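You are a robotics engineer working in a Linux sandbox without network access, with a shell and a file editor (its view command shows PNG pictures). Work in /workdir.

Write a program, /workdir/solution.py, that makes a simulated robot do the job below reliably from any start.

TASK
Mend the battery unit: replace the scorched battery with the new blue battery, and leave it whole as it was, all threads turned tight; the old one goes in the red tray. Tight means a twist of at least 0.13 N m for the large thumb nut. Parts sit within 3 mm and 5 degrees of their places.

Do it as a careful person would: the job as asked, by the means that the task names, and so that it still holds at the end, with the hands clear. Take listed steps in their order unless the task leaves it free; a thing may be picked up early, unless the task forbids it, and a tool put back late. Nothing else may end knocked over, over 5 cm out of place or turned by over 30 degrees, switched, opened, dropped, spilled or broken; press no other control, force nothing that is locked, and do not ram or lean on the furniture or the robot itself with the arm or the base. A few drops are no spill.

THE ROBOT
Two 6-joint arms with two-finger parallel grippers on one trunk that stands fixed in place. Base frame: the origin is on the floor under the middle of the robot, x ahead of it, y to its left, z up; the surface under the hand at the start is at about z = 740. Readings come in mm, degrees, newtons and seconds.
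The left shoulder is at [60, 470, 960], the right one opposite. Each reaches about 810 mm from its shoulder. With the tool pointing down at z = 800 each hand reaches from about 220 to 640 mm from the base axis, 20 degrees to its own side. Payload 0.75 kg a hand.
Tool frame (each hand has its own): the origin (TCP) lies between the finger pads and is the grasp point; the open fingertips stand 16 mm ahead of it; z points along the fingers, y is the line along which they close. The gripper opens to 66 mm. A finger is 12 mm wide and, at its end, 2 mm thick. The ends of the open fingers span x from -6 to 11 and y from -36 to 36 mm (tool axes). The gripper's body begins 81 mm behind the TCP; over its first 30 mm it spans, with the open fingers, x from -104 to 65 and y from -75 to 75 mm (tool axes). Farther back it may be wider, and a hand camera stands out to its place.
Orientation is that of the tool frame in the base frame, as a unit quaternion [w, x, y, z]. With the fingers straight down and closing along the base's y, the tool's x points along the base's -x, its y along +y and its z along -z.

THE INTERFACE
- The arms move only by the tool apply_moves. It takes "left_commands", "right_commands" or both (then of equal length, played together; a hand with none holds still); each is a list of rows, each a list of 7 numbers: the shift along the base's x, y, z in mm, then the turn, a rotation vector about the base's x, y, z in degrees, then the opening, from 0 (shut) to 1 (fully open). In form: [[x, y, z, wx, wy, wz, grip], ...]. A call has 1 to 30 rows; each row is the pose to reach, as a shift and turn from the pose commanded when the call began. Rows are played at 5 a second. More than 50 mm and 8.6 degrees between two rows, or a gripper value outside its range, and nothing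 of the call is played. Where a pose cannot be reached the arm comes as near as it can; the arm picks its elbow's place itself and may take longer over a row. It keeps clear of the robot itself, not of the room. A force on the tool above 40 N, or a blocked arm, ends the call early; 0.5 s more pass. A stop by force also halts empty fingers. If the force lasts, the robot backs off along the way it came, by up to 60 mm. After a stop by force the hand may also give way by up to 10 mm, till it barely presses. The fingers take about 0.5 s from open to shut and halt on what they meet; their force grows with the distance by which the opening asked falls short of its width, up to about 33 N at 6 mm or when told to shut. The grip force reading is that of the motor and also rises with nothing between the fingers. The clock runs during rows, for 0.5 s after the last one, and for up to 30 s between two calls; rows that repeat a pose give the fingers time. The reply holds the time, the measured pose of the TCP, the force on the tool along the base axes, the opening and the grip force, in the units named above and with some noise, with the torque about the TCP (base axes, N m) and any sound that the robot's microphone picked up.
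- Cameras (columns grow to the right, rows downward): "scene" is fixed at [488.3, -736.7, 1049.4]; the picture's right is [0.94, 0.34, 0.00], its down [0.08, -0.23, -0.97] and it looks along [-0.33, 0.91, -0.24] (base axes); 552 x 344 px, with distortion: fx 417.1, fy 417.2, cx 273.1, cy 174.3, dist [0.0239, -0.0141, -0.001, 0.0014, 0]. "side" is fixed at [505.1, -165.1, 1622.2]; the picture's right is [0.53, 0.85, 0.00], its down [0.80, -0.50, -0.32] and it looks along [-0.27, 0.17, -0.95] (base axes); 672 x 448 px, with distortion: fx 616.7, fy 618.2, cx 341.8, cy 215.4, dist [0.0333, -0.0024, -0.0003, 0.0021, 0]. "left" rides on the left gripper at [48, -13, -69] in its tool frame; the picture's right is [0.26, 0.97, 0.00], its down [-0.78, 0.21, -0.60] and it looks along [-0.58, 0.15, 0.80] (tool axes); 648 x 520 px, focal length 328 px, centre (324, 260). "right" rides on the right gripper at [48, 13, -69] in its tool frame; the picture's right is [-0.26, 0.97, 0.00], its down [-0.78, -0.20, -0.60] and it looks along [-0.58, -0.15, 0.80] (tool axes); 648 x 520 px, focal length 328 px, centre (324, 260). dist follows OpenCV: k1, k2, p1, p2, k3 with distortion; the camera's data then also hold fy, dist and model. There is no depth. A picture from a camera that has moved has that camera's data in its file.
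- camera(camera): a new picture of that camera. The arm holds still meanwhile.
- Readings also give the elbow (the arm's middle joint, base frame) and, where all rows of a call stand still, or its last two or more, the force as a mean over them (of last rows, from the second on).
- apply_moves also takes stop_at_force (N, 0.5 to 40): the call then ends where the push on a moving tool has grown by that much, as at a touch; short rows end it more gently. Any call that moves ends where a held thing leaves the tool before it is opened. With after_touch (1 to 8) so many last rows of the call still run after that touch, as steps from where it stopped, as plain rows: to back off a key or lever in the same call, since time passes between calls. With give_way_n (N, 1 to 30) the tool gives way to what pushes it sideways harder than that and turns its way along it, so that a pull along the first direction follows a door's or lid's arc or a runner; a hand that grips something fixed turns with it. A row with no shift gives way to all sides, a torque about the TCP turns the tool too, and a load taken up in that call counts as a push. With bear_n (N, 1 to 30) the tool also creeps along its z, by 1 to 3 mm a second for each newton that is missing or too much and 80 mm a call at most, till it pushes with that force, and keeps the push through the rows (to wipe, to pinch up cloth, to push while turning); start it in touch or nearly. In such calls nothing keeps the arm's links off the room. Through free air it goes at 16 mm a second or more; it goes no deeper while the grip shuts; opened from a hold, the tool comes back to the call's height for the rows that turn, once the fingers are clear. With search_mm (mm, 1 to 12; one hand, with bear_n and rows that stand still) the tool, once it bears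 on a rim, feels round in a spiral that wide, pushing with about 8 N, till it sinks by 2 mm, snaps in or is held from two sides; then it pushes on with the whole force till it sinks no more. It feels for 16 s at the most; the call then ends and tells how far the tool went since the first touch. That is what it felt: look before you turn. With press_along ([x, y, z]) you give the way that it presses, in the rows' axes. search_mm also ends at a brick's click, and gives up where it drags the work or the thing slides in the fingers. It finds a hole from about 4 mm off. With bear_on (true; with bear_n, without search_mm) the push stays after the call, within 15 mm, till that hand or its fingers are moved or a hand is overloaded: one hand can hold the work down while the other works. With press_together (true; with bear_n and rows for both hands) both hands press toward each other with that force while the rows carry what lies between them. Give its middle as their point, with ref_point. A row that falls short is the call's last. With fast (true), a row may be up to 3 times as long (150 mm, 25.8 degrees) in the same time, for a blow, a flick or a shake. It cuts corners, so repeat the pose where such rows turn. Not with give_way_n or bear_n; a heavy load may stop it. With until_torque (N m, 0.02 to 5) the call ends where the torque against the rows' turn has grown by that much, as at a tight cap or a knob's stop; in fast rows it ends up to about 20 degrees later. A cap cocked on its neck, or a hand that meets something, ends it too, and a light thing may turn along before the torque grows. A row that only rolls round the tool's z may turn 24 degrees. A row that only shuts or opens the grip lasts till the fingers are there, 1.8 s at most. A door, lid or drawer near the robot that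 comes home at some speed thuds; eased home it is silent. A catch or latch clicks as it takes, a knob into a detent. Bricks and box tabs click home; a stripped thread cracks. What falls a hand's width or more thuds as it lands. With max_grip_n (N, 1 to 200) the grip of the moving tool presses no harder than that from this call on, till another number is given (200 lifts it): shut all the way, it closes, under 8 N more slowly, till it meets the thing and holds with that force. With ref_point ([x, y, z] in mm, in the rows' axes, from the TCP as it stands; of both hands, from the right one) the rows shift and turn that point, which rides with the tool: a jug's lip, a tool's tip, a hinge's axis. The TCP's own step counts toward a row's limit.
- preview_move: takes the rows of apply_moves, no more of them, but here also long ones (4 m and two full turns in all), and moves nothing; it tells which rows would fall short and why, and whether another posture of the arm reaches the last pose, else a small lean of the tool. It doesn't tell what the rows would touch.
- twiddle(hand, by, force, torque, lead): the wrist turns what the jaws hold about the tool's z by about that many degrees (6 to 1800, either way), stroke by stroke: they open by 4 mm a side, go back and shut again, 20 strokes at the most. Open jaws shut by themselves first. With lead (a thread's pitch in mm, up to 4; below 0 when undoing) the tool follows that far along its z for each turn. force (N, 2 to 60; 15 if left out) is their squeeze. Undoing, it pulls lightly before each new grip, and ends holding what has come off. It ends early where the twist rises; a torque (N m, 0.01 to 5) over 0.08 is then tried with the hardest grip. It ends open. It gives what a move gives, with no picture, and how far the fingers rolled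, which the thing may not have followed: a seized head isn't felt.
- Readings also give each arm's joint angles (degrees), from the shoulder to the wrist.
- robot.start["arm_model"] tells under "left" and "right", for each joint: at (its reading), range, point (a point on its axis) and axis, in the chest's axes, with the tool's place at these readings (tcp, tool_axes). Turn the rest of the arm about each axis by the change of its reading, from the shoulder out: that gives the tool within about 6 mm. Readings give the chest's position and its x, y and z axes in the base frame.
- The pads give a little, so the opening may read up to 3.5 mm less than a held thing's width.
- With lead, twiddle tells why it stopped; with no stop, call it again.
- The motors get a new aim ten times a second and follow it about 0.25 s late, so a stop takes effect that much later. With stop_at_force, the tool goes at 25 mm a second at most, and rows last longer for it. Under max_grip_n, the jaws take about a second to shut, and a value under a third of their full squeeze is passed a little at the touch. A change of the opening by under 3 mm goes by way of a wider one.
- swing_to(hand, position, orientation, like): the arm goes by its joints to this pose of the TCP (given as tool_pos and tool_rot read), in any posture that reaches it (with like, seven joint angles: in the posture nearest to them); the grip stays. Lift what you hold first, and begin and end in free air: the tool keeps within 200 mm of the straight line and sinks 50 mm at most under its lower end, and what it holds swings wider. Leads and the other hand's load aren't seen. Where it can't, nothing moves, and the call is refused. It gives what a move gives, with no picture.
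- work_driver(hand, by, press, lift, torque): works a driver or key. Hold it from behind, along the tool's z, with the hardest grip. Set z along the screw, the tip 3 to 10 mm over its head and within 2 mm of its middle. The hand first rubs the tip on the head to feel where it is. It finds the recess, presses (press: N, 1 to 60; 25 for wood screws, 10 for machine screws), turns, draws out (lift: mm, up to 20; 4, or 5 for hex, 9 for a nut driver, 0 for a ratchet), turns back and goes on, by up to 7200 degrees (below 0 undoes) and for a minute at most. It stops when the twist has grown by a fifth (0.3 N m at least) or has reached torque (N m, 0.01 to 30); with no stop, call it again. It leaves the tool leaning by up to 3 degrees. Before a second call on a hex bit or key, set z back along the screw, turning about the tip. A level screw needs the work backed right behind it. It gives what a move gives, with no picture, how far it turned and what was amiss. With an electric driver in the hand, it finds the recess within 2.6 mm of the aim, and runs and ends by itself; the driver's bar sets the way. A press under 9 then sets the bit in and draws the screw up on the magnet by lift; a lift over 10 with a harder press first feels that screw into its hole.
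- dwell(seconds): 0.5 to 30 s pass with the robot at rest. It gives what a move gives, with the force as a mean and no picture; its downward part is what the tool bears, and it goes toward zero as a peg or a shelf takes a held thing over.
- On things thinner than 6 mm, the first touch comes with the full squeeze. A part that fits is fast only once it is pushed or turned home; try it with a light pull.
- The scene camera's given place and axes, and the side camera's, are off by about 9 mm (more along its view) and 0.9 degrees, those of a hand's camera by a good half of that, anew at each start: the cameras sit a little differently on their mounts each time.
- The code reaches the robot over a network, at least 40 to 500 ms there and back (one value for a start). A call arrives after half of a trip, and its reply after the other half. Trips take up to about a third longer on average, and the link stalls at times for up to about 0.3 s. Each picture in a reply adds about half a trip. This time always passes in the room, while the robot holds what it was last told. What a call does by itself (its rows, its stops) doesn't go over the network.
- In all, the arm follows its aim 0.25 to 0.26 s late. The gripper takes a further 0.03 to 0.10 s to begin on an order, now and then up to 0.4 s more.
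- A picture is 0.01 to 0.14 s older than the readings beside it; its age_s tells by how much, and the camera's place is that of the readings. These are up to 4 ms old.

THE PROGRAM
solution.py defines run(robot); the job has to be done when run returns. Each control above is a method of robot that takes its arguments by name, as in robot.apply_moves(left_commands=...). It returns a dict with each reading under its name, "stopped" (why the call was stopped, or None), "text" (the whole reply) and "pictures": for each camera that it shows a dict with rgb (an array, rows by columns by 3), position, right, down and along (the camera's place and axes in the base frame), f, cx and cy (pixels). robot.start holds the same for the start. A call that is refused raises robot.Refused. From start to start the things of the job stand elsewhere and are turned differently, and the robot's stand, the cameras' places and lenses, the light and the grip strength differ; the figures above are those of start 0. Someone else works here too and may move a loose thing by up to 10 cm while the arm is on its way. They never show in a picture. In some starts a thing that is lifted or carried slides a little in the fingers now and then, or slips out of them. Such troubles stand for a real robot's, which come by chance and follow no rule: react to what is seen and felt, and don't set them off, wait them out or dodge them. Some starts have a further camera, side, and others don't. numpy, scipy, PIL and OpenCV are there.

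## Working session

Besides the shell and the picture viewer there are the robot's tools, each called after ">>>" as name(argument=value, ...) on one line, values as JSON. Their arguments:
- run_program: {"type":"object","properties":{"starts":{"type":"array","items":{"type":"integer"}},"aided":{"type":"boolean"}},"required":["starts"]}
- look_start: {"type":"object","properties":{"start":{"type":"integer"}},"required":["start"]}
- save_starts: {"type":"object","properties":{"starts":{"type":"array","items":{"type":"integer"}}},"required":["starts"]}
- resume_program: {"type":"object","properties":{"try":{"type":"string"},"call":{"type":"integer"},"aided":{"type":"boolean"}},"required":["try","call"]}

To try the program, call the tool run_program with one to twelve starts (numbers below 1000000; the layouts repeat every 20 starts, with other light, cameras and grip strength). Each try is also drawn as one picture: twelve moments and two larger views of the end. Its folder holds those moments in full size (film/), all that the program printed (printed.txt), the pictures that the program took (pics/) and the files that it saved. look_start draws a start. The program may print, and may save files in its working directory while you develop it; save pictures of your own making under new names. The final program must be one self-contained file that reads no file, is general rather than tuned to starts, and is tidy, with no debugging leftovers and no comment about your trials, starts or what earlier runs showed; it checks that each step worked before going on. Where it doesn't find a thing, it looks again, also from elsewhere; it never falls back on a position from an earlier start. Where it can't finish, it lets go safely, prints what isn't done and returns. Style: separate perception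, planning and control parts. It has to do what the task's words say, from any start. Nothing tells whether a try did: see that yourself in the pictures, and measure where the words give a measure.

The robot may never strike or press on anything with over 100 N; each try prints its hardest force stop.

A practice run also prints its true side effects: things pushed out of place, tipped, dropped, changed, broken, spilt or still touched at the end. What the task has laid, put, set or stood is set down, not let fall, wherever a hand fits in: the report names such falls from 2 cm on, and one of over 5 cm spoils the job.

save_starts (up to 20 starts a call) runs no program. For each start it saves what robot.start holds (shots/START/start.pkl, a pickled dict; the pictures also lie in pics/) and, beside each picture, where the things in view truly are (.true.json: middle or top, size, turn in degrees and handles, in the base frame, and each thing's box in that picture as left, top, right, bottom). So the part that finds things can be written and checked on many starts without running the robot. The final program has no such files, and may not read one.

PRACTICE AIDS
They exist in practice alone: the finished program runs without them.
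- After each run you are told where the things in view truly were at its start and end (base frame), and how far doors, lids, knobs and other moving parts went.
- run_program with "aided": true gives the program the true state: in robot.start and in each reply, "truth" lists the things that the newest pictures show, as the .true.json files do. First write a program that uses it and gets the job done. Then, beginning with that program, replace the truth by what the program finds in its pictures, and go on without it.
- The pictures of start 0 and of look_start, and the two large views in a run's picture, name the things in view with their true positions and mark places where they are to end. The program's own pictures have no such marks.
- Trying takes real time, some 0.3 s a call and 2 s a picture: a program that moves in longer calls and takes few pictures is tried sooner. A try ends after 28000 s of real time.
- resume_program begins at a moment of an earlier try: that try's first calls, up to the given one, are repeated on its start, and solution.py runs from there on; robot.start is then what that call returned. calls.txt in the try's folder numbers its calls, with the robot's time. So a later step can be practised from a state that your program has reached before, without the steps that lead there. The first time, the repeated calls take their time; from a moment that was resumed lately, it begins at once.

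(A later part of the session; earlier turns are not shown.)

```bash
cd /workdir; cat src/f_scene.py
```

```text
# ======================================================================================
# Perception: where the parts are
# ======================================================================================

class Sight:
    """A picture of a hand's camera, with where the hand was."""

    def __init__(self, view, arm):
        self.view, self.arm = view, arm
        self.joints, self.place, self.finger_solids = arm.joints, arm.place, finger_solids(arm.gap)

    @property
    def tool(self):
        return self.arm.true_pose(self.joints, self.place)

    @property
    def camera(self):
        return self.tool @ self.arm.mount

    @property
    def fingers(self):
        tool = self.tool
        return [solid.placed(tool) for solid in self.finger_solids]

    def level(self, seen, z):
        """The level pose at height z that lies on the same line of sight as the seen one."""
        eye = self.camera[:3, 3]
        return level_pose(*(eye + (seen[:3, 3] - eye) * (z - eye[2]) / (seen[2, 3] - eye[2])), yaw_of(seen))

    def shows_well(self, place):
        """Whether a place lies close by, well inside the picture, and is seen aslant."""
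        way, local = place - self.camera[:3, 3], carry(inverse(self.camera), place)
        return (length(way) < 190 and length(way[:2]) > 0.25 * length(way)
                and self.view.contains(self.view.project(local), 50))

    def plan(self, grid, names, solids):
        """The named colours at a grid of points, from -1 (not at all) to 1; 0 where hidden."""
        camera = self.camera
        local = carry(inverse(camera), grid)
        pixels = self.view.project(local)
        seen = self.view.contains(pixels, 1) & (local[..., 2] > 20)
        for solid in self.fingers + solids:
            seen[seen] = ~solid.hides(camera[:3, 3], grid[seen], margin=1.5)
        return {name: (2 * self.view.sample(pixels, self.view.colours[name]) - 1) * seen for name in names}


class Registration:
    """A Kalman filter for how far the arms' readings are off, and for where the case stands.

    An arm's error is an offset of each joint, a shift of its foot, and a passing rest at the tool
    that changes with the posture.  The filter's last three numbers are the case's x, y and yaw."""

    LASTING = (1.5, 0.6, 0.7, 3.5, 2.0, 3.0, 4.0, 3.0, 2.0)
    PASSING = (0.8, 0.8, 0.7, 0.4, 0.5, 0.25)

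    def __init__(self, arms):
        self.columns = {arm: np.arange(15 * k, 15 * k + 15) for k, arm in enumerate(arms)}
        self.covariance = np.diag(np.square(np.r_[np.tile(self.LASTING + self.PASSING, len(arms)), 0, 0, 0]))
        self.looked_from = {arm: arm.tool for arm in arms}
        for arm in arms:    # the joints' offsets largely cancel in the tool's place
            effect = self._tool_effect(arm, arm.joints)[:3]
            gain = self.covariance @ effect.T @ np.linalg.inv(self.doubt(effect) + 5.0 ** 2 * np.eye(3))
            self.covariance -= gain @ effect @ self.covariance

    def _tool_effect(self, arm, joints):
        effect = np.zeros((6, len(self.covariance)))
        effect[:, self.columns[arm]] = np.c_[arm.kinematics.forward(joints)[1], np.eye(6)[:, :3], np.eye(6)]
        return effect

    def effect(self, sight, pivot, case=None):
        """The step that the pivot seems to make for each of the filter's numbers; it may ride on the case."""
        def lever(origin):
            result = np.eye(6)
            result[:3, 3:] = np.radians(np.cross(np.eye(3), pivot[:3, 3] - origin[:3, 3])).T
            return np.kron(np.eye(2), pivot[:3, :3].T) @ result

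        effect = -lever(sight.tool) @ self._tool_effect(sight.arm, sight.joints)
        if case is not None:
            effect[:, -3:] = lever(case)[:, (0, 1, 5)]
        return effect

    def doubt(self, effect):
        return effect @ self.covariance @ effect.T

    def learn(self, effect, doubt, fit):
        """Correct the arms by a fit; returns the correction of the case."""
        gain = self.covariance @ effect.T @ np.linalg.inv(doubt)
        self.covariance = (self.covariance + self.covariance.T) / 2 + gain @ (fit.spread - doubt) @ gain.T
        change = gain @ fit.step
        for arm, columns in self.columns.items():
            arm.error = arm.error + change[columns]
        return np.r_[change[-3:-1], 0, 0, 0, change[-1]]

    def follow(self, arm):
        """Let the passing error fade by the way that the arm has gone since it last looked."""
        way, self.looked_from[arm] = motion(self.looked_from[arm], arm.tool), arm.tool
        keep = np.exp(-0.03 - (length(way[:3]) + length(way[3:])) / 150)
        passing = self.columns[arm][-6:]
        self.covariance[passing] *= keep
        self.covariance[:, passing] *= keep
        self.covariance[passing, passing] += (1 - keep ** 2) * np.square(self.PASSING)
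        arm.error = arm.error * np.r_[np.ones(9), np.full(6, keep)]

    def loosen_case(self, shift, yaw):
        self.covariance[-3:, -3:] += np.diag(np.square([shift, shift, yaw]))


def peaks(scores, grid, count):
    """The best few scores of some layers over a grid, well apart; each with its layer and its place."""
    found = []
    while scores.max() > 0.3 and len(found) < count:
        layer, row, column = np.unravel_index(scores.argmax(), scores.shape)
        found.append((scores.max(), layer, grid[row, column, :2]))
        scores = scores * (np.linalg.norm(grid - grid[row, column], axis=2) > 25)
    return found


Match = namedtuple("Match", "merit pose lying")


class Scene:
    """The parts, and how they are found and followed in pictures."""

    # How far a part may be from where it is expected: three shifts and three turns.
    FIXED = (0.2, 0.2, 0.2, 0.15, 0.15, 0.1)
    NEAR = (4, 4, 0.4, 0.4, 0.4, 3)
    FOUND = (12, 12, 10, 3, 3, 8)
    FALLEN = (8, 8, 2, 1, 1, 10)
    LOOSE = (8, 8, 10, 8, 8, 8)
    HELD = (3, 3, 3, 3, 3, 3)

    def __init__(self, arms):
        self.registration, self.bench = Registration(arms), BenchMap(self)
        self.case, self.bar, self.nut, self.tray = case_part(), bar_part(), nut_part(), tray_part()
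        self.good = battery_part("good battery", "blue")
        self.old = battery_part("scorched battery", "brown")
        self.new = battery_part("new battery", "blue")
        self.parts = [self.case, self.tray, self.good, self.old, self.new, self.bar, self.nut]
        self.case.rest, self.case.mounted = level_pose(0, 0, BENCH), True
        for part in (self.good, self.old, self.bar, self.nut):
            part.rest, part.mounted = self.seat(part), True

    def seat(self, part):
        """Where the part belongs.  The case's y points from the scorched battery to the good one."""
        middle = POCKET_FLOOR + BATTERY_HALF[2]
        bar = middle + BATTERY_HALF[2] + BAR_HALF[2]
        places = {self.good: (0, POCKET_Y, middle), self.old: (0, -POCKET_Y, middle),
                  self.new: (0, -POCKET_Y, middle), self.bar: (0, 0, bar),
                  self.nut: (0, 0, bar + BAR_HALF[2] + NUT_HALF_HEIGHT)}
        return self.case.pose @ pose(places[part])

    def off_seat(self, part, p):
        """How far the pose p lies from the part's seat; end for end makes no difference."""
        between = inverse(self.seat(part)) @ p
        return between[:3, 3], tilt_of(between), 0.0 if part is self.nut else wrap(yaw_of(between), 180)

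    def seated(self, part, p):
        shift, tilt, yaw = self.off_seat(part, p)
        return np.abs(shift).max() < 2.5 and tilt < 3 and abs(yaw) < 3

    def in_tray(self, part):
        return (self.tray.pose is not None and part.known and not (part.holder or part.perched)
                and outside(self.tray.pose, part.pose[:3, 3], TRAY_HALF) < -BATTERY_HALF[1])

    def held(self, arm):
        return next((part for part in self.parts if part.holder is arm), None)

    def tops(self, points, margin=0.0, skip=None):
        """How high above the bench the resting parts reach within the margin of each point."""
        tops = np.zeros(points.shape[:-1])
        for part in self.parts:
            if part.known and part.holder is None and part is not skip:
                slant = np.abs(part.rest[2, :2]) @ part.half[:2]
                for block in part.blocks:
                    near = outside(part.rest @ pose((*block.centre, 0)), points, block.half) < margin
                    tops = np.maximum(tops, near * (part.rest[2, 3] + block.top + slant - BENCH))
        return tops

    def _placed(self, part, p):
        """The poses of the part and of all that is mounted on it, were it at p."""
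        if part is not self.case:
            return {part: p}
        shift = p @ inverse(part.pose)
        return {member: shift @ member.pose for member in self.parts if member.mounted}

    def _outline(self, sight, placed):
        """What the camera sees of the placed parts.  The nut rides up and down, so it tells nothing of the case."""
        eye = sight.camera[:3, 3]
        poses = {**{part: part.pose for part in self.parts if part.known}, **placed}
        solids = {part: part.solid.placed(p) for part, p in poses.items()}
        return Outline.joined(
            in_sight(part.outline(carry(inverse(p), eye)).placed(p), eye,
                     sight.fingers + [solid for other, solid in solids.items() if other is not part])
            for part, p in placed.items() if part is not self.nut or self.case not in placed)

    def _match(self, sight, part, guess, leeway, learn=False):
        """Lay the part's outline on the picture near the guess; None where it doesn't fit there.
        With learn, what the leeway doesn't account for is put down to the arm and to the case."""
        pivot = guess @ pose((0, 0, DECK)) if part is self.case else guess
        if part is self.nut and part.holder is sight.arm:    # too small to tell its distance and slant well
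            leeway = (*leeway[:2], 2.0, 0.3, 0.3, 0.01)
        effect = self.registration.effect(sight, pivot, self.case.pose if part.mounted else None)
        own = np.diag(np.square(leeway))
        doubt = own if part.holder else own + self.registration.doubt(effect)
        fit = best_fit(sight.view, sight.camera, lambda shift: self._outline(sight, self._placed(part, shift @ guess)),
                       pivot, doubt)
        note('    fit', part.name, part.lying, round(fit.support, 2), fit.points, fit.step, np.sqrt(np.diag(fit.spread))[:3], fit.surprise)  #dbg
        support, points = (0.45, 20) if part is self.nut else (0.65, 80 if part is self.case and not learn else 28)
        vague = max(fit.spread[0, 0], fit.spread[1, 1]) > (5.0 if part in (self.case, self.tray) else 2.5) ** 2
        if fit.support < support or fit.points < points or fit.surprise > 5.5 or vague:
            return None
        if not learn:
            return Match(merit(fit), nudged(pivot, fit.step) @ inverse(pivot) @ guess, part.lying)
        self._put_case(moved(self.case.pose, self.registration.learn(effect, doubt, fit)))
        return Match(merit(fit), nudged(guess, own @ np.linalg.solve(doubt, fit.step)), part.lying)

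    def fit(self, sight, part, guess, leeway, learn=False):
        """The part's pose by its outline near the guess, or None."""
        match = self._match(sight, part, guess, leeway, learn)
        return match.pose if match else None

    def _overlay_nut(self, sight, place, ground, roll, yaw, reach):
        """Match the nut's marks near the line of sight to a place, for one way to lie on a ground so high."""
        lying, eye, to_camera = 90 * round(roll / 90), sight.camera[:3, 3], inverse(sight.camera)
        rotation = turn((0, 0, yaw)) @ turn(roll * self.nut.hinge)
        z = BENCH + ground + np.abs(turn(roll * self.nut.hinge)[2]) @ (NUT_RIM, 0, NUT_HALF_HEIGHT)
        body = pose(sight.level(pose(place), z)[:3, 3], rotation)
        solids = [part.solid.placed(part.pose) for part in self.parts if part.known and part is not self.nut]
        marks = in_sight(nut_marks(carry(inverse(body), eye)).placed(body), eye, sight.fingers + solids)
        score, way = best_overlay(sight.view, marks.placed(to_camera), carry(to_camera, body[:3, 3]), reach)
        place = sight.level(pose(carry(sight.camera, way)), z)[:3, 3]
        disc = np.array([ring_outline(place, radius, "metal").points for radius in (5.0, 8.5)])
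        coloured = sight.view.sample(sight.view.project(carry(to_camera, disc)), sight.view.colours["vivid"]).mean()
        under, beside = self.tops(disc, skip=self.nut), self.tops(place, 15.0, skip=self.nut)
        rests = abs(under.max() - ground) < 2 if roll == lying else under.min() - 2 < ground < beside - 2
        # Marks are found by chance more readily where the collar or the flutes show, and among other parts.
        score -= 0.18 * (lying != UPRIGHT) + 0.12 * (roll != lying) + 0.15 * (beside > TRAY_WALL + 1)
        score -= 0.5 * coloured + 0.4 * (not rests)
        return Match(score, pose(place, rotation @ turn(-lying * self.nut.hinge)), lying)

    def _spot_nut(self, sight, guess):
        """The matches for the nut about the guess: the best of all the ways to lie there, if it is good enough."""
        place = guess[:3, 3]
        grounds = np.unique(self.tops(plan_grid(place, (16, 16), 4.0, 0.0), skip=self.nut).round())
        rolls = (25, 50, ON_SIDE, 130, 155) if len(grounds) > 1 else (ON_SIDE,)
        ways = [(UPRIGHT, yaw_of(guess)), (UPSIDE_DOWN, yaw_of(guess))]
        ways += [(roll, yaw) for roll in rolls for yaw in range(0, 360, 20 if roll == ON_SIDE else 45)]
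        tried = [(self._overlay_nut(sight, place, ground, roll, yaw, 13.0), ground, roll, yaw)
                 for ground in grounds for roll, yaw in ways]
        best = max((self._overlay_nut(sight, match.pose[:3, 3], ground, roll, yaw + twist, 2.0)
                    for match, ground, roll, yaw in sorted(tried, key=lambda trial: -trial[0].merit)[:4]
                    for twist in ((-10, -5, 0, 5, 10) if roll % 180 else (0,))), key=lambda match: match.merit)
        note('    nut', best.lying, best.merit, best.pose[:3, 3], tilt_of(best.pose), grounds)  #dbg
        return [best] if best.merit > 0.5 else []

    def _pattern(self, part, yaw, step):
        """The part's bands as masks of a plan view; the lower parts of a group show only in part."""
        grid = plan_grid((0, 0), np.full(2, length(part.half[:2]) + 20), step, 0.0)
        covered, masks = np.zeros(grid.shape[:2], bool), []
        for member, p in reversed(self._placed(part, level_pose(0, 0, 0, yaw)).items()):
            distance = outside(p, grid, member.half, member.rounding)
            for band in member.bands:
                mask = (distance > band.inner) & (distance < band.outer) & ~covered
                if member is part or (band.sign > 0 and band.colour in HUES):
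                    masks.append((band.colour, (band.sign * mask / max(mask.sum(), 1)).astype(np.float32)))
            covered |= distance < 1
        return masks

    def _twin_mask(self, sight):
        """The good battery looks like the new one.  This hides all that is seen in line with it,
        unless the picture shows that something lies on it."""
        good = self.good
        edges = carry(inverse(sight.camera), self._outline(sight, {good: good.pose}).points)
        in_view = sight.view.contains(sight.view.project(edges)).sum() > 60
        if in_view and not self._match(sight, good, good.pose, self.NEAR):
            return []
        return [good.solid.placed(good.pose).shrunk_toward(sight.camera[:3, 3])]

    def _is_twin(self, sight, seen):
        """Whether what was taken for the new battery is the good one."""
        eye = sight.camera[:3, 3]
        edges = self.new.outline(carry(inverse(seen), eye)).placed(seen)
        return (length(seen[:3, 3] - self.good.pose[:3, 3]) < 15
                or any(mask.hides(eye, edges.points, margin=2.0).mean() > 0.6 for mask in self._twin_mask(sight)))

    def _scores(self, sight, part, grid, yaws):
        """How well the part's pattern, at each of the yaws, matches the picture all over a level grid."""
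        patterns = [self._pattern(part, yaw, length(grid[0, 1] - grid[0, 0])) for yaw in yaws]
        solids = [other.solid.placed(other.pose) for other in self.parts if other.known and other is not part
                  and (other.holder or (other.mounted and part is not self.case))]
        solids += self._twin_mask(sight) if part is self.new else []
        colours = sight.plan(grid, {name for name, _ in patterns[0]}, solids)
        return np.array([np.mean([cv2.filter2D(colours[name], -1, mask, borderType=cv2.BORDER_CONSTANT)
                                  for name, mask in pattern], 0) for pattern in patterns])

    def _search(self, sight, part, ground):
        """Likely poses of the part, each with its worth, if it lies so high above the bench."""
        if part is self.case:
            z, top = BENCH, BENCH + DECK + BATTERY_HALF[2]
            yaws = yaw_of(part.pose) + np.arange(-60, 61, 10) if part.known else np.arange(0, 360, 10)
        else:
            z = BENCH + ground + part.half[2]
            top, yaws = z + part.half[2], np.arange(0, 180, 10)
        grid = plan_grid(sight.tool[:2, 3], (300, 400), 3.0, top)
        return [(score, level_pose(*place, z, yaws[k]))
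                for score, k, place in peaks(self._scores(sight, part, grid, yaws), grid, 3)]

    def _search_nut(self, sight, nut, ground):
        """The same for the nut, around where it was.  A ring of edges is a weak sign, so its marks decide."""
        z = BENCH + ground + NUT_HALF_HEIGHT
        grid = plan_grid(nut.pose[:2, 3], (150, 150), 1.25, z + NUT_HALF_HEIGHT)
        scores = self._scores(sight, nut, grid, [0]) * (np.abs(self.tops(grid, skip=nut) - ground) < 5)
        ways = [(UPRIGHT, 0)] + [(ON_SIDE, yaw) for yaw in range(0, 180, 30) if ground == 0]
        guesses = [level_pose(*place, z) for _, _, place in peaks(scores, grid, 5)]
        return [(max(self._overlay_nut(sight, guess[:3, 3], ground, *way, 6.0).merit for way in ways), guess)
                for guess in guesses]

    def _put_case(self, p):
        for member, place in self._placed(self.case, p).items():
            member.put(place, member.mounted)

    def track(self, sight, part):
        """Follow a resting part that lies about where it is believed to; tells whether it does."""
        if part is self.nut:
            return part.known and self._take_best(sight, part, self._spot_nut(sight, part.pose))
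        leeway = self.FIXED if part is self.case else self.LOOSE if part.perched else self.NEAR
        seen = self.fit(sight, part, part.pose, leeway, learn=not part.perched) if part.known else None
        if seen is not None and part is not self.case:
            part.rest = seen if part.perched else level_pose(*seen[:2, 3], part.rest[2, 3], yaw_of(seen))
        return seen is not None

    def watch_case(self, sight):
        """Follow the case; where it should be in the picture and isn't, search for it."""
        place = sight.view.project(carry(inverse(sight.camera), self.case.pose[:3, 3]))
        if not self.track(sight, self.case) and sight.view.contains(place, 40):
            self.locate([sight], self.case)

    def case_rise(self, sight):
        """How high above the bench the picture shows the case."""
        seen = self.fit(sight, self.case, self.case.pose, self.LOOSE)
        note('case rise', seen is not None and seen[2, 3] - BENCH)  #dbg
        return 0.0 if seen is None else seen[2, 3] - BENCH

    def hints(self, sights, part, fallen):
        """Where the pictures seem to show the part, the best first.  A fallen one may lie on the unit,
        but not in or on any bulky thing."""
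        part.lying, grounds = UPRIGHT, [0.0]
        if fallen:
            steps = (DECK, DECK + BATTERY_HALF[2], DECK + BATTERY_HALF[2] + 2 * BAR_HALF[2])
            grounds += steps if part is self.nut else steps[:1]
        search = self._search_nut if part is self.nut else self._search
        found = [(worth, sight, guess) for sight in sights for ground in grounds
                 for worth, guess in search(sight, part, ground)]
        return [(sight, guess) for _, sight, guess in sorted(found, key=lambda hit: -hit[0])
                if not fallen or self.bench.headroom(guess[:3, 3]) > 20]

    def locate(self, sights, part):
        """Search whole pictures for a part that stands upright on the bench."""
        for sight, guess in [(sights[-1], part.pose)] * part.known + self.hints(sights, part, fallen=False)[:7]:
            note('   candidate', part.name, guess[:3, 3], yaw_of(guess))  #dbg
            seen = self.fit(sight, part, guess, self.FOUND)
            if seen is not None and self._take(sight, part, seen):
                return True
        return False

    def _ways_to_lie(self, sight, part, guess):
        """The matches for all the ways in which the part may lie about the guess."""
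        ground = self.tops(guess[:3, 3], 5.0, skip=part)
        aslant = self.tops(guess[:3, 3], length(part.half[:2]), skip=part) > TRAY_WALL + 1
        for part.lying, yaw in part.ways:
            starts = [sight.level(guess, BENCH + ground + part.half[2]) @ level_pose(0, 0, 0, yaw)]
            if aslant and part.lying != ON_SIDE:    # it may lean on the case's edge, by any of its sides
                middle = sight.level(guess, BENCH + max(ground, DECK / 2) + part.half[2])
                pitch, roll = np.minimum(np.degrees(DECK / (2 * part.half[:2])), 35)
                starts += [middle @ pose(rotation=turn(lean))
                           for lean in ((-roll, 0, 0), (roll, 0, 0), (0, -pitch, 0), (0, pitch, 0))]
            matches = [self._match(sight, part, start, self.LOOSE if aslant else self.FALLEN) for start in starts]
            yield from (match for match in matches if match and match.merit > 30)

    def identify(self, sight, part, expected):
        """Find a part that may have fallen, and tell how it lies, in a picture from close by."""
        guesses = []
        for guess in [expected] + [guess for _, guess in self.hints([sight], part, fallen=True)[:7]]:
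            if sight.shows_well(guess[:3, 3]) and all(length(guess[:2, 3] - other[:2, 3]) > 10 for other in guesses):
                guesses.append(guess)
        return self._take_best(sight, part, [match for guess in guesses[:4] for match in (
            self._spot_nut(sight, guess) if part is self.nut else self._ways_to_lie(sight, part, guess))])

    def _take_best(self, sight, part, matches):
        note('   identify', part.name, [(m.lying, round(m.merit, 2), m.pose[:3, 3].round().tolist()) for m in sorted(matches, key=lambda m: -m.merit)[:4]])  #dbg
        for match in sorted(matches, key=lambda match: -match.merit):
            part.lying = match.lying
            if self._take(sight, part, match.pose):
                return True
        return False

    def _take(self, sight, part, seen):
        """Accept a pose that a search has found, unless the part cannot lie there."""
        if part is self.case:
            self._put_case(sight.level(seen, BENCH))
            self.registration.loosen_case(40, 15)
            return self.track(sight, part)
        if part is self.new and self._is_twin(sight, seen):
            return False
        footprint = carry(seen, plan_grid((0, 0), part.half, 2.0, 0.0))
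        ground = self.tops(footprint, 4.0, skip=part).max() * (part is not self.tray)
        floor = min(ground, self.tops(seen[:3, 3], skip=part), TRAY_WALL)
        height = seen[2, 3] - part.half[2] - BENCH
        if not -25 < height < ground + 25:
            return False
        fits = part is not self.tray and part.lying == UPRIGHT
        shift = self.off_seat(part, seen)[0] if fits else None
        if fits and part is self.nut and self.bar.mounted and length(shift[:2]) < NUT_RADIUS / 2:
            part.put(raised(self.seat(part), np.clip(shift[2], 0, THREAD_LENGTH)), mounted=True)
        elif fits and self.seated(part, seen):
            part.put(self.seat(part), mounted=True)
        elif ground > TRAY_WALL + 1 and (height > floor + 5 or tilt_of(seen) > 8):
            part.put(seen, perched=True)
        else:
            part.put(sight.level(seen, BENCH + floor + part.half[2]))
        return True

    def find(self, sight, part):
        if self.track(sight, part):
            return True
        if part in (self.case, self.tray):
            return self.locate([sight], part)
        return self.identify(sight, part, part.pose)

    def track_held(self, sight):
        """See how the held part sits in the fingers."""
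        part = self.held(sight.arm)
        if part is self.nut and part.lying != UPRIGHT:
            return
        for leeway in (self.HELD, self.LOOSE):
            seen = self.fit(sight, part, part.pose, leeway)
            if seen is not None:
                if part is self.nut:
                    note('    nut z', (seen - part.pose)[2, 3])  #dbg
                    seen[:3, 3] = sight.level(seen, part.pose[2, 3])[:3, 3]
                part.in_hand = inverse(sight.tool) @ seen
                break
        part.made_out = seen is not None

    def measure_nut(self, sight):
        """How high the nut stands above its seat on the stud, or None if it isn't on the stud."""
        seen = self.fit(sight, self.nut, self.nut.pose, (0.3, 0.3, 1.5, 0.3, 0.3, 0.01))
        if seen is None:
            return None
        rise = self.off_seat(self.nut, seen)[0][2]
        self.nut.rest = raised(self.seat(self.nut), rise)
        return rise


def large_patches(mask, cells):
    labels, sizes = cv2.connectedComponentsWithStats(mask.astype(np.uint8))[1:3]
    return mask & (sizes[labels, cv2.CC_STAT_AREA] >= cells)


class BenchMap:
    """Which places on the bench have been seen bare."""

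    STEP = 4.0

    def __init__(self, scene):
        self.scene = scene
        self.grid = plan_grid((420, 0), (280, 520), self.STEP, BENCH)
        self.bare = np.zeros(self.grid.shape[:2], bool)
        self.clutter = self.bare.copy()
        self.front = 0.0    # the x of its front edge

    def _colours(self, sight, *names):
        return sight.plan(self.grid, names, [part.solid.placed(part.pose) for part in self.scene.parts if part.known])

    def draw(self, sights):
        """Judge each place by the picture that shows it most from above."""
        bare = np.array([self._colours(sight, "bare")["bare"] for sight in sights])
        slant = np.array([np.linalg.norm(self.grid - sight.camera[:3, 3], axis=2) for sight in sights])
        bare = np.take_along_axis(bare, np.where(bare == 0, np.inf, slant).argmin(0)[None], 0)[0] > 0
        self.bare = large_patches(~large_patches(~bare, 4), 1000)

    def mark_clutter(self):
        """Clutter is whatever lies behind the bench's front edge and is no part of the job."""
        front = np.argmax(self.bare.mean(1) > 0.3 * self.bare.mean(1).max())
        self.clutter = ~self.bare & (self.scene.tops(self.grid, 20) == 0)
        self.clutter[:front + 4] = False
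        self.front = self.grid[front, 0, 0]

    def recheck(self, sight):
        """Strike out the places near the hand where something coloured lies now."""
        near = np.linalg.norm(self.grid[..., :2] - sight.tool[:2, 3], axis=2) < 130
        coloured = np.maximum(*self._colours(sight, "blue", "red").values()) > 0
        self.bare &= ~(large_patches(coloured, 12) & near)

    def strike_out(self, place):
        """Give up a place where nothing could be set down."""
        self.bare &= np.linalg.norm(self.grid[..., :2] - place[:2], axis=2) > 20

    def _at(self, field, points):
        cells = np.rint((points[..., :2] - self.grid[0, 0, :2]) / self.STEP).astype(int)
        return field[tuple(np.clip(cells[..., k], 0, field.shape[k] - 1) for k in (0, 1))]

    def room(self, points, skip):
        """The distance from each point to the nearest place that isn't free."""
        free = np.pad((self.bare & (self.scene.tops(self.grid, 2, skip) == 0))[1:-1, 1:-1], 1)
        return self._at(self.STEP * cv2.distanceTransform(free.astype(np.uint8), cv2.DIST_L2, 5), points)

    def headroom(self, points):
        """The distance from each point to the nearest thing that is bulky, and so may be tall."""
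        def distance(mask):
            return self.STEP * cv2.distanceTransform(mask.astype(np.uint8), cv2.DIST_L2, 5)

        return self._at(distance(distance(self.clutter) < 40) - 40, points)

    def cluttered(self, points):
        return self._at(cv2.blur(self.clutter.astype(np.float32), (7, 7)), points)
```

```bash
cd /workdir; cat src/l_skills.py
```

```text
# ======================================================================================
# Control: looking, picking up, setting down and fitting in
# ======================================================================================

class Trouble(Exception):
    """A step did not work out."""


class Hands:
    """What the two hands can do.  One works at a time while the other rests out of its way."""

    SAFE_HEIGHT = BENCH + 135
    # Where to try when a part catches: along the tool's x and y, and a twist.  The camera tells x least well.
    ASIDE = ((0, 0, 0), (1.5, 0, 0.7), (-1.5, 0, -0.7), (0, 1.2, -0.4), (0, -1.2, 0.4))

    def __init__(self, rig, arms, scene, planner):
        self.rig, self.arms, self.scene, self.bench, self.planner = rig, arms, scene, scene.bench, planner
        self.resting, self.calibrated = set(), set()
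        self.surveyed = False
        self.touched = False        # the case may have been pushed since the last picture
        self.unclear = Counter()    # how often in a row a part couldn't be made out in the fingers

    # ---- moving

    def check_hold(self, arm):
        part = self.scene.held(arm)
        if part and arm.gap < 0.6 * self.planner.grip(part).width:
            part.lose()
            raise Trouble(f"the {part.name} has slipped out of the fingers")

    def press(self, arm, *targets, stride=2.0, wait=3, touching=True):
        """A slow move that may end in touch; returns why it was stopped, or None."""
        self.touched |= touching and outside(self.scene.case.pose, targets[-1][:3, 3], CASE_HALF) < 40
        stopped = arm.travel(*targets, stride=stride, wait=wait, touching=touching)
        if stopped:
            note('stopped', stopped[:150], arm.gap)  #dbg
            arm.set_grip(arm.grip)
        self.check_hold(arm)
        return stopped

    def move(self, arm, *targets, stride=25.0, wait=3):
        """A move through free air; at the edge of its reach the arm may stay a little short."""
        stopped = self.press(arm, *targets, stride=stride, wait=wait, touching=False)
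        if stopped and not (OUT_OF_REACH in stopped and length(motion(arm.tool, targets[-1])[:3]) < 15):
            raise Trouble(f"the {arm.side} arm was stopped on its way")

    def _rise(self, arm):
        """The poses by which the hand gets straight up to the safe height."""
        tool = arm.tool
        if tool[2, 3] > self.SAFE_HEIGHT - 10:
            return []
        clear = raised(tool, max(BENCH + 85 - tool[2, 3], 0))
        return [clear, arm.within_reach(raised(tool, self.SAFE_HEIGHT - tool[2, 3]))]

    def rest(self, arm):
        if arm not in self.resting:
            place = self.planner.resting_place(arm)
            if self._rise(arm):
                self.move(arm, *self._rise(arm), place, wait=0)
            arm.swing(place[:3, 3])
            self.resting.add(arm)

    def use(self, arm):
        for other in self.arms:
            if other is not arm:
                self.rest(other)
        self.resting.discard(arm)

    def approach(self, arm, target):
        """Bring the empty hand over the top of everything to a pose above the work."""
        self.use(arm)
        over = arm.within_reach(raised(target, max(self.SAFE_HEIGHT - target[2, 3], 0)))
        self.move(arm, *self._rise(arm), over, arm.within_reach(target, 5))

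    def open(self, arm, gap):
        arm.set_grip(gap / FULL_GAP)

    # ---- looking

    def picture(self, arm):
        if self.touched:
            self.scene.registration.loosen_case(1.5, 1.0)
            self.touched = False
        self.scene.registration.follow(arm)
        return Sight(View(self.rig.call("camera", camera=arm.side)["pictures"][arm.side]), arm)

    def look(self, arm, part):
        """A picture in which the part is found; whatever the hand holds is followed as well."""
        scene, sight = self.scene, self.picture(arm)
        note('look', arm.side, part.name, 'call', len(self.rig.robot.log) - 1)  #dbg
        self.check_hold(arm)
        if scene.held(arm):
            scene.track_held(sight)
        if part is not scene.case:
            scene.track(sight, scene.case)
        if not part.holder and not scene.find(sight, part):
            if part is scene.case:
                self.surveyed = False
            else:
                part.lose()
            raise Trouble(f"the {part.name} isn't where it was")
        return sight

    def _calibrate(self, arm, sights):
        mount, fit = max((calibrate_mount(sight.view, arm.mount, arm.gap) for sight in sights),
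                         key=lambda result: result[1].support)
        note('mount', arm.side, round(fit.support, 2), offset(arm.mount, mount))  #dbg
        if fit.support > 0.5:
            arm.mount = mount
            self.calibrated.add(arm)

    def survey(self):
        """Look over the bench from high up, find every part that isn't known, and map the free places."""
        scene, sights, self.surveyed = self.scene, [], False
        for wide in (False, True):
            for arm in self.arms:
                self.rest(arm)
                self.use(arm)
                self.open(arm, FULL_GAP)
                own = []
                for viewpoint in self.planner.viewpoints(arm, wide):
                    self.move(arm, viewpoint, stride=35)
                    own.append(self.picture(arm))
                if arm not in self.calibrated:
                    self._calibrate(arm, own)
                self.surveyed |= any([scene.find(sight, scene.case) for sight in own])
                sights += own
            if self.surveyed:
                self.bench.draw(sights)
                if all([part.known or self._find_in(sights, part) for part in scene.parts]):
                    return self.bench.mark_clutter()
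        missing = [part for part in scene.parts if not part.known] or [scene.case]
        raise Trouble(f"the {missing[0].name} is nowhere to be seen")

    def inspect(self, part, expected):
        """Look closely at where a part is expected; tells whether it lies about there."""
        arm, tool = self.planner.close_view(part, expected[:3, 3])
        arm.grip = 1.0
        self.approach(arm, tool)
        sight = self.picture(arm)
        note('inspect', arm.side, part.name, expected[:3, 3], 'call', len(self.rig.robot.log) - 1)  #dbg
        self.scene.watch_case(sight)
        return self.scene.identify(sight, part, expected)

    def _find_in(self, sights, part):
        """Find a part with the help of pictures from afar.  One that may have fallen is looked at closely."""
        if part.pose is None or part is self.scene.tray:
            return self.scene.locate(sights, part)
        scene, guesses = self.scene, []
        for _, guess in scene.hints(sights, part, fallen=True):
            apart = all(length(guess[:2, 3] - other[:2, 3]) > 25 for other in guesses)
            if apart and self.planner.in_reach(guess[:3, 3]):
                guesses.append(guess)
        if part is scene.nut and length(scene.off_seat(part, part.pose)[0][:2]) < 15:
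            guesses.insert(1, scene.seat(part))
        if part is scene.new:
            guesses.insert(2, raised(scene.good.pose, 2 * BATTERY_HALF[2]))
        return any(self.inspect(part, guess) for guess in guesses[:4])

    def seek(self, part):
        """Look for a part around the place where it was last.  The nut is too small to be seen
        from afar, so it is sought to either side of that place as well."""
        last = part.pose
        for aside in (0, -200, 200) if part is self.scene.nut else (0,):
            part.rest = pose((0, aside, 0)) @ last
            arm = max(self.arms, key=lambda arm: arm.spare_reach(hand_pose(part.pose[:3, 3])))
            arm.grip, sights = 1.0, []
            for tool in self.planner.lookouts(arm, part.pose[:3, 3]):
                self.approach(arm, tool)
                sights.append(self.picture(arm))
                note('lookout', arm.side, part.name, 'call', len(self.rig.robot.log) - 1)  #dbg
                self.scene.watch_case(sights[-1])
            if self._find_in(sights, part):
                return
        part.rest = last

    # ---- picking up and setting down

    def close_on(self, arm, part, grasp):
        """Go the last way down, and shut the fingers on the part."""
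        target = part.pose @ grasp
        self.press(arm, target, stride=5)
        if arm.tool[2, 3] < target[2, 3] + 9:    # else a finger has landed on something
            arm.settle(target, (1, 1, 1.5, 1.2, 1.2, 3 if part is self.scene.nut else 1), 4)
        note('at', part.name, motion(target, arm.tool))  #dbg
        if part is self.scene.old and part.mounted:    # only its upper half stands out of the pocket
            arm.bear(3)
        arm.set_grip(0, max_grip_n=200)
        if abs(arm.gap - self.planner.grip(part).width) > 4.5:
            self.planner.misses.append(target)
            if not part.mounted:
                part.lose()
            raise Trouble(f"the fingers have missed the {part.name}")

    def pick(self, arm, part, grasp):
        scene, planned, lying = self.scene, part.pose, part.lying
        arm.grip = self.planner.grip(part).opening / FULL_GAP
        self.approach(arm, raised(planned @ grasp, 55))
        for height in (20, None):
            self.look(arm, scene.case if part.mounted else part)
            change = offset(planned, part.pose)
            if length(change[:2]) > 25 or abs(change[5]) > 15 or part.lying != lying:
                raise Trouble(f"the {part.name} has been moved")
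            if height:
                self.move(arm, arm.within_reach(raised(part.pose @ grasp, height), 5), stride=12)
        self.close_on(arm, part, grasp)
        part.attach(arm)
        self.lift(arm)

    def lift(self, arm):
        """Draw the held part straight up, clear of what it sat in, and see how it is held."""
        scene, start = self.scene, arm.tool
        part = scene.held(arm)
        self.press(arm, raised(start, 15), stride=3)
        on_stud = part in (scene.nut, scene.bar) and length(scene.off_seat(part, part.pose)[0][:2]) < NUT_RADIUS
        if on_stud and scene.case_rise(self.picture(arm)) > 4:
            self.press(arm, raised(start, -2), stride=3)
            scene.bar.put(scene.seat(scene.bar), mounted=True)    # only the nut's thread can hold it so
            scene.nut.put(raised(scene.seat(scene.nut), THREAD_LENGTH), mounted=True)
            self.let_go(arm)
            raise Trouble(f"the unit comes up with the {part.name}")
        self.move(arm, self.planner.route(part, part.pose)[0], stride=6)
        self.look(arm, part)
        note('in hand', part.in_hand[:3, 3], part.in_hand[:2, 2] * 57.3, arm.gap)  #dbg

    def carry_to(self, arm, goal):
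        self.move(arm, *self.planner.route(self.scene.held(arm), goal))

    def let_go(self, arm):
        arm.bear(-0.5)
        self.open(arm, arm.gap + 12)
        self.move(arm, arm.tool @ pose((0, 0, -35)), stride=8)

    def lower(self, arm, goal):
        """Lower the held part until it, or a fingertip, meets the ground; tells whether it got that far."""
        part = self.scene.held(arm)
        target = goal @ inverse(part.in_hand)
        tips = carry(target, [(x, 0, TIP_Z) for x in TIP_X])[:, 2].min()
        target = raised(target, max(goal[2, 3] - np.abs(goal[2, :3]) @ part.half - tips, 0))
        self.move(arm, raised(target, 10), stride=8)
        self.press(arm, raised(target, -4), stride=3)
        note('down', part.name, part.pose[2, 3] - goal[2, 3], arm.tool[2, 3] - target[2, 3])  #dbg
        return arm.tool[2, 3] - target[2, 3] < 7

    def release(self, arm, goal):
        """Let go of the lowered part, and see where it has come to lie."""
        part = self.scene.held(arm)
        settled = tilt_of(goal) < 5 and part.pose[2, 3] - goal[2, 3] < 7
        part.put(level_pose(*part.pose[:2, 3], goal[2, 3], yaw_of(part.pose)))
        self.let_go(arm)
        if settled:
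            self.look(arm, part)
        else:
            part.lose()
            if not self.inspect(part, part.pose):
                raise Trouble(f"the {part.name} has rolled away")

    def park(self, arm, onward, well_away=False):
        """Set the held part down on a free place of the bench.  Where the hand is held up on the way
        down, try elsewhere; if that happens again, it is the part that hangs lower than thought."""
        part, held_up = self.scene.held(arm), False
        for _ in range(5):
            move = self.planner.choose(part, self.planner.parking(part, onward, well_away))
            if move.goal is None:
                break
            note('park', part.name, move.goal[:3, 3] - self.scene.case.pose[:3, 3], yaw_of(move.goal), move.cost)  #dbg
            self.carry_to(arm, move.goal)
            self.bench.recheck(self.look(arm, part))
            if self.planner.room(part, move.goal[None])[0] > 4:
                if self.lower(arm, move.goal) or held_up:
                    return self.release(arm, move.goal)
                held_up = True
                self.bench.strike_out(move.goal[:3, 3])
                self.lift(arm)
        raise Trouble(f"there is no free place for the {part.name}")

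    def lay_in_tray(self, arm):
        part = self.scene.held(arm)
        for _ in range(4):
            move = self.planner.choose(part, self.planner.tray())
            if move.goal is None:
                break
            self.carry_to(arm, move.goal)
            before = self.scene.tray.pose
            self.look(arm, self.scene.tray)
            change = self.scene.tray.pose[:3, 3] - before[:3, 3]
            if length(change) < 15:
                if self.lower(arm, pose(change) @ move.goal):
                    return self.release(arm, pose(change) @ move.goal)
                break
        raise Trouble(f"the {part.name} doesn't get down into the tray")

    # ---- putting right what has fallen

    def drag(self, part):
        """Press on the part's top with the shut fingertips, and slide it to where it is easier to take."""
        cost, arm, touch, goal = self.planner.drag(part)
        note('drag', part.name, cost, goal[:3, 3] - part.pose[:3, 3])  #dbg
        if np.isinf(cost):
            raise Trouble(f"no hand reaches the {part.name}")
        arm.grip = 0.02
        self.approach(arm, raised(part.pose @ touch, 30))
        self.press(arm, raised(part.pose @ touch, -2), stride=3)
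        self.press(arm, goal @ inverse(part.pose) @ raised(arm.tool, -5), stride=4)
        self.move(arm, raised(arm.tool, 40), stride=8)
        part.lose()
        if not self.inspect(part, goal):
            raise Trouble(f"the {part.name} has slid away")

    def _take_over(self, giver, taker, grasp):
        """With the hands facing each other, close in on the giver's part by sight and take it."""
        part, scene = self.scene.held(giver), self.scene
        seen, leeway = part.pose, scene.FOUND
        for back in (55, 30, 16):
            self.move(taker, seen @ part.body @ grasp @ pose((0, 0, -back)), stride=10)
            self.check_hold(giver)
            sight = self.picture(taker)
            fit = scene.fit(sight, part, seen, leeway)
            note('take over', back, 'call', len(self.rig.robot.log) - 1, fit is not None and offset(seen, fit))  #dbg
            if fit is None:
                raise Trouble(f"the {part.name} isn't seen in the other hand")
            seen, leeway = fit, scene.HELD
        target = seen @ part.body @ grasp
        self.move(taker, target, stride=3)
        taker.settle(target, (1, 1, 1, 2, 2, 2), 5)
        note('taker at', offset(target, taker.tool))  #dbg
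        taker.set_grip(0, max_grip_n=200)
        if abs(taker.gap - self.planner.grip(part).width) > 4.5:
            self.open(taker, FULL_GAP)
            raise Trouble(f"the other hand has missed the {part.name}")
        self.open(giver, giver.gap + 14)
        part.put(seen @ part.body)
        part.lying = UPRIGHT
        part.attach(taker)

    def turn_over(self, giver):
        """Turn the held part over by passing it to the other hand."""
        part, taker = self.scene.held(giver), next(arm for arm in self.arms if arm is not giver)
        meeting, grasp = self.planner.meeting(giver, taker, part)
        apart = pose((0, 0, -110))
        stations = {giver: meeting @ apart, taker: meeting @ part.in_hand @ part.body @ grasp @ apart}
        self.move(giver, *self._rise(giver), hand_pose(stations[giver][:3, 3]), wait=0)
        self.resting.clear()
        try:
            self.open(taker, self.planner.grip(part).opening + 6)
            self.move(giver, stations[giver])
            self.move(taker, stations[taker])
            self.move(giver, meeting, stride=15)
            self._take_over(giver, taker, grasp)
        finally:
            for arm in sorted(self.arms, key=lambda arm: arm is part.holder):
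                away = hand_pose(stations[arm][:3, 3]) if arm is part.holder else self.planner.resting_place(arm)
                arm.travel(stations[arm], stride=10, wait=0)
                arm.travel(away)
        self.use(taker)
        self.look(taker, part)

    # ---- fitting in

    def over_seat(self, part, yaw, height, aside=(0, 0, 0)):
        """The tool's pose with which the held part stands so high over its seat."""
        x, y, twist = aside
        return self.scene.seat(part) @ level_pose(0, 0, height, yaw + twist) @ inverse(part.in_hand) @ pose((x, y, 0))

    def _height(self, part):
        return self.scene.off_seat(part, part.pose)[0][2]

    def _hover(self, arm, yaw, height, aside=(0, 0, 0)):
        spin = 5.0 if self.scene.held(arm) is self.scene.nut else 0.35
        arm.settle(self.over_seat(self.scene.held(arm), yaw, height, aside), (0.4, 0.4, 2.5, 0.8, 0.8, spin), 4)
        self.check_hold(arm)

    def line_up(self, arm, yaw, entry, aside=(0, 0, 0)):
        """Hold the part just above the height at which it would first touch, and right over its seat."""
        part, scene = self.scene.held(arm), self.scene
        self.carry_to(arm, scene.seat(part) @ level_pose(0, 0, 0, yaw))
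        before = scene.case.pose
        self.look(arm, scene.case)
        if length(scene.case.pose[:2, 3] - before[:2, 3]) > 15:
            raise Trouble("the unit has been moved")
        self.unclear[part] = 0 if part.made_out else self.unclear[part] + 1
        if tilt_of(part.in_hand) > 12 or self.unclear[part] in (1, 2):    # after two fresh grips, go by feel
            raise Trouble(f"the {part.name} may hang askew in the fingers")
        self.move(arm, self.over_seat(part, yaw, entry + 6), stride=5)
        for _ in range(3):
            self._hover(arm, yaw, entry + 5)
            self.look(arm, scene.case)
            miss = motion(arm.tool, self.over_seat(part, yaw, entry + 5))
            note('line up', miss)  #dbg
            if length(miss[:2]) < 1.5 and (abs(miss[5]) < 1 or part is scene.nut):
                break
        self._hover(arm, yaw, entry + 4, aside)

    def _pass(self, arm, yaw, entry):
        """Lower the part past a rim at this height; where it catches, lift it and try a little aside.
        Tells whether it passed."""
        part = self.scene.held(arm)
        for aside in self.ASIDE:
            if any(aside):
                self.press(arm, self.over_seat(part, yaw, entry + 4, aside))
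                self._hover(arm, yaw, entry + 3, aside)
            self.press(arm, self.over_seat(part, yaw, entry - 6, aside))
            note('pass', entry, aside, self.scene.off_seat(part, part.pose))  #dbg
            if self._height(part) < entry - 2.5:
                return True
        return False

    def fit_in(self, arm, goal):
        """Put the held battery into its pocket, or the bar onto the stud and the pins."""
        part, scene = self.scene.held(arm), self.scene
        yaw = 180.0 * round(yaw_of(inverse(scene.seat(part)) @ goal) / 180)
        foot = scene.seat(part)[2, 3] - part.half[2] - BENCH
        entries = [top - foot for top in ((STUD_TOP, PIN_TOP) if part is scene.bar else (DECK,))]
        for _ in range(3):
            self.line_up(arm, yaw, entries[0])
            if all(self._pass(arm, yaw, entry) for entry in entries):
                tips_below = TIP_Z - part.in_hand[2, 3]
                home = 0.0 if part is scene.bar else max(tips_below, 0.0)    # the fingertips meet the deck first
                self.press(arm, self.over_seat(part, yaw, home - 4), stride=3)
                note('home', home, scene.off_seat(part, part.pose))  #dbg
                part.put(scene.seat(part), mounted=True)
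                self.let_go(arm)
                return self.confirm_seated(arm, part)
            self.press(arm, raised(arm.tool, entries[0] + 8 - self._height(part)), stride=3)
        raise Trouble(f"the {part.name} doesn't go into its place")

    def confirm_seated(self, arm, part):
        scene = self.scene
        seen = scene.fit(self.look(arm, scene.case), part, part.pose, scene.HELD)
        note('seated', seen is not None and scene.off_seat(part, seen))  #dbg
        if seen is None or not scene.seated(part, seen):
            part.lose()
            raise Trouble(f"the {part.name} isn't seated")
```

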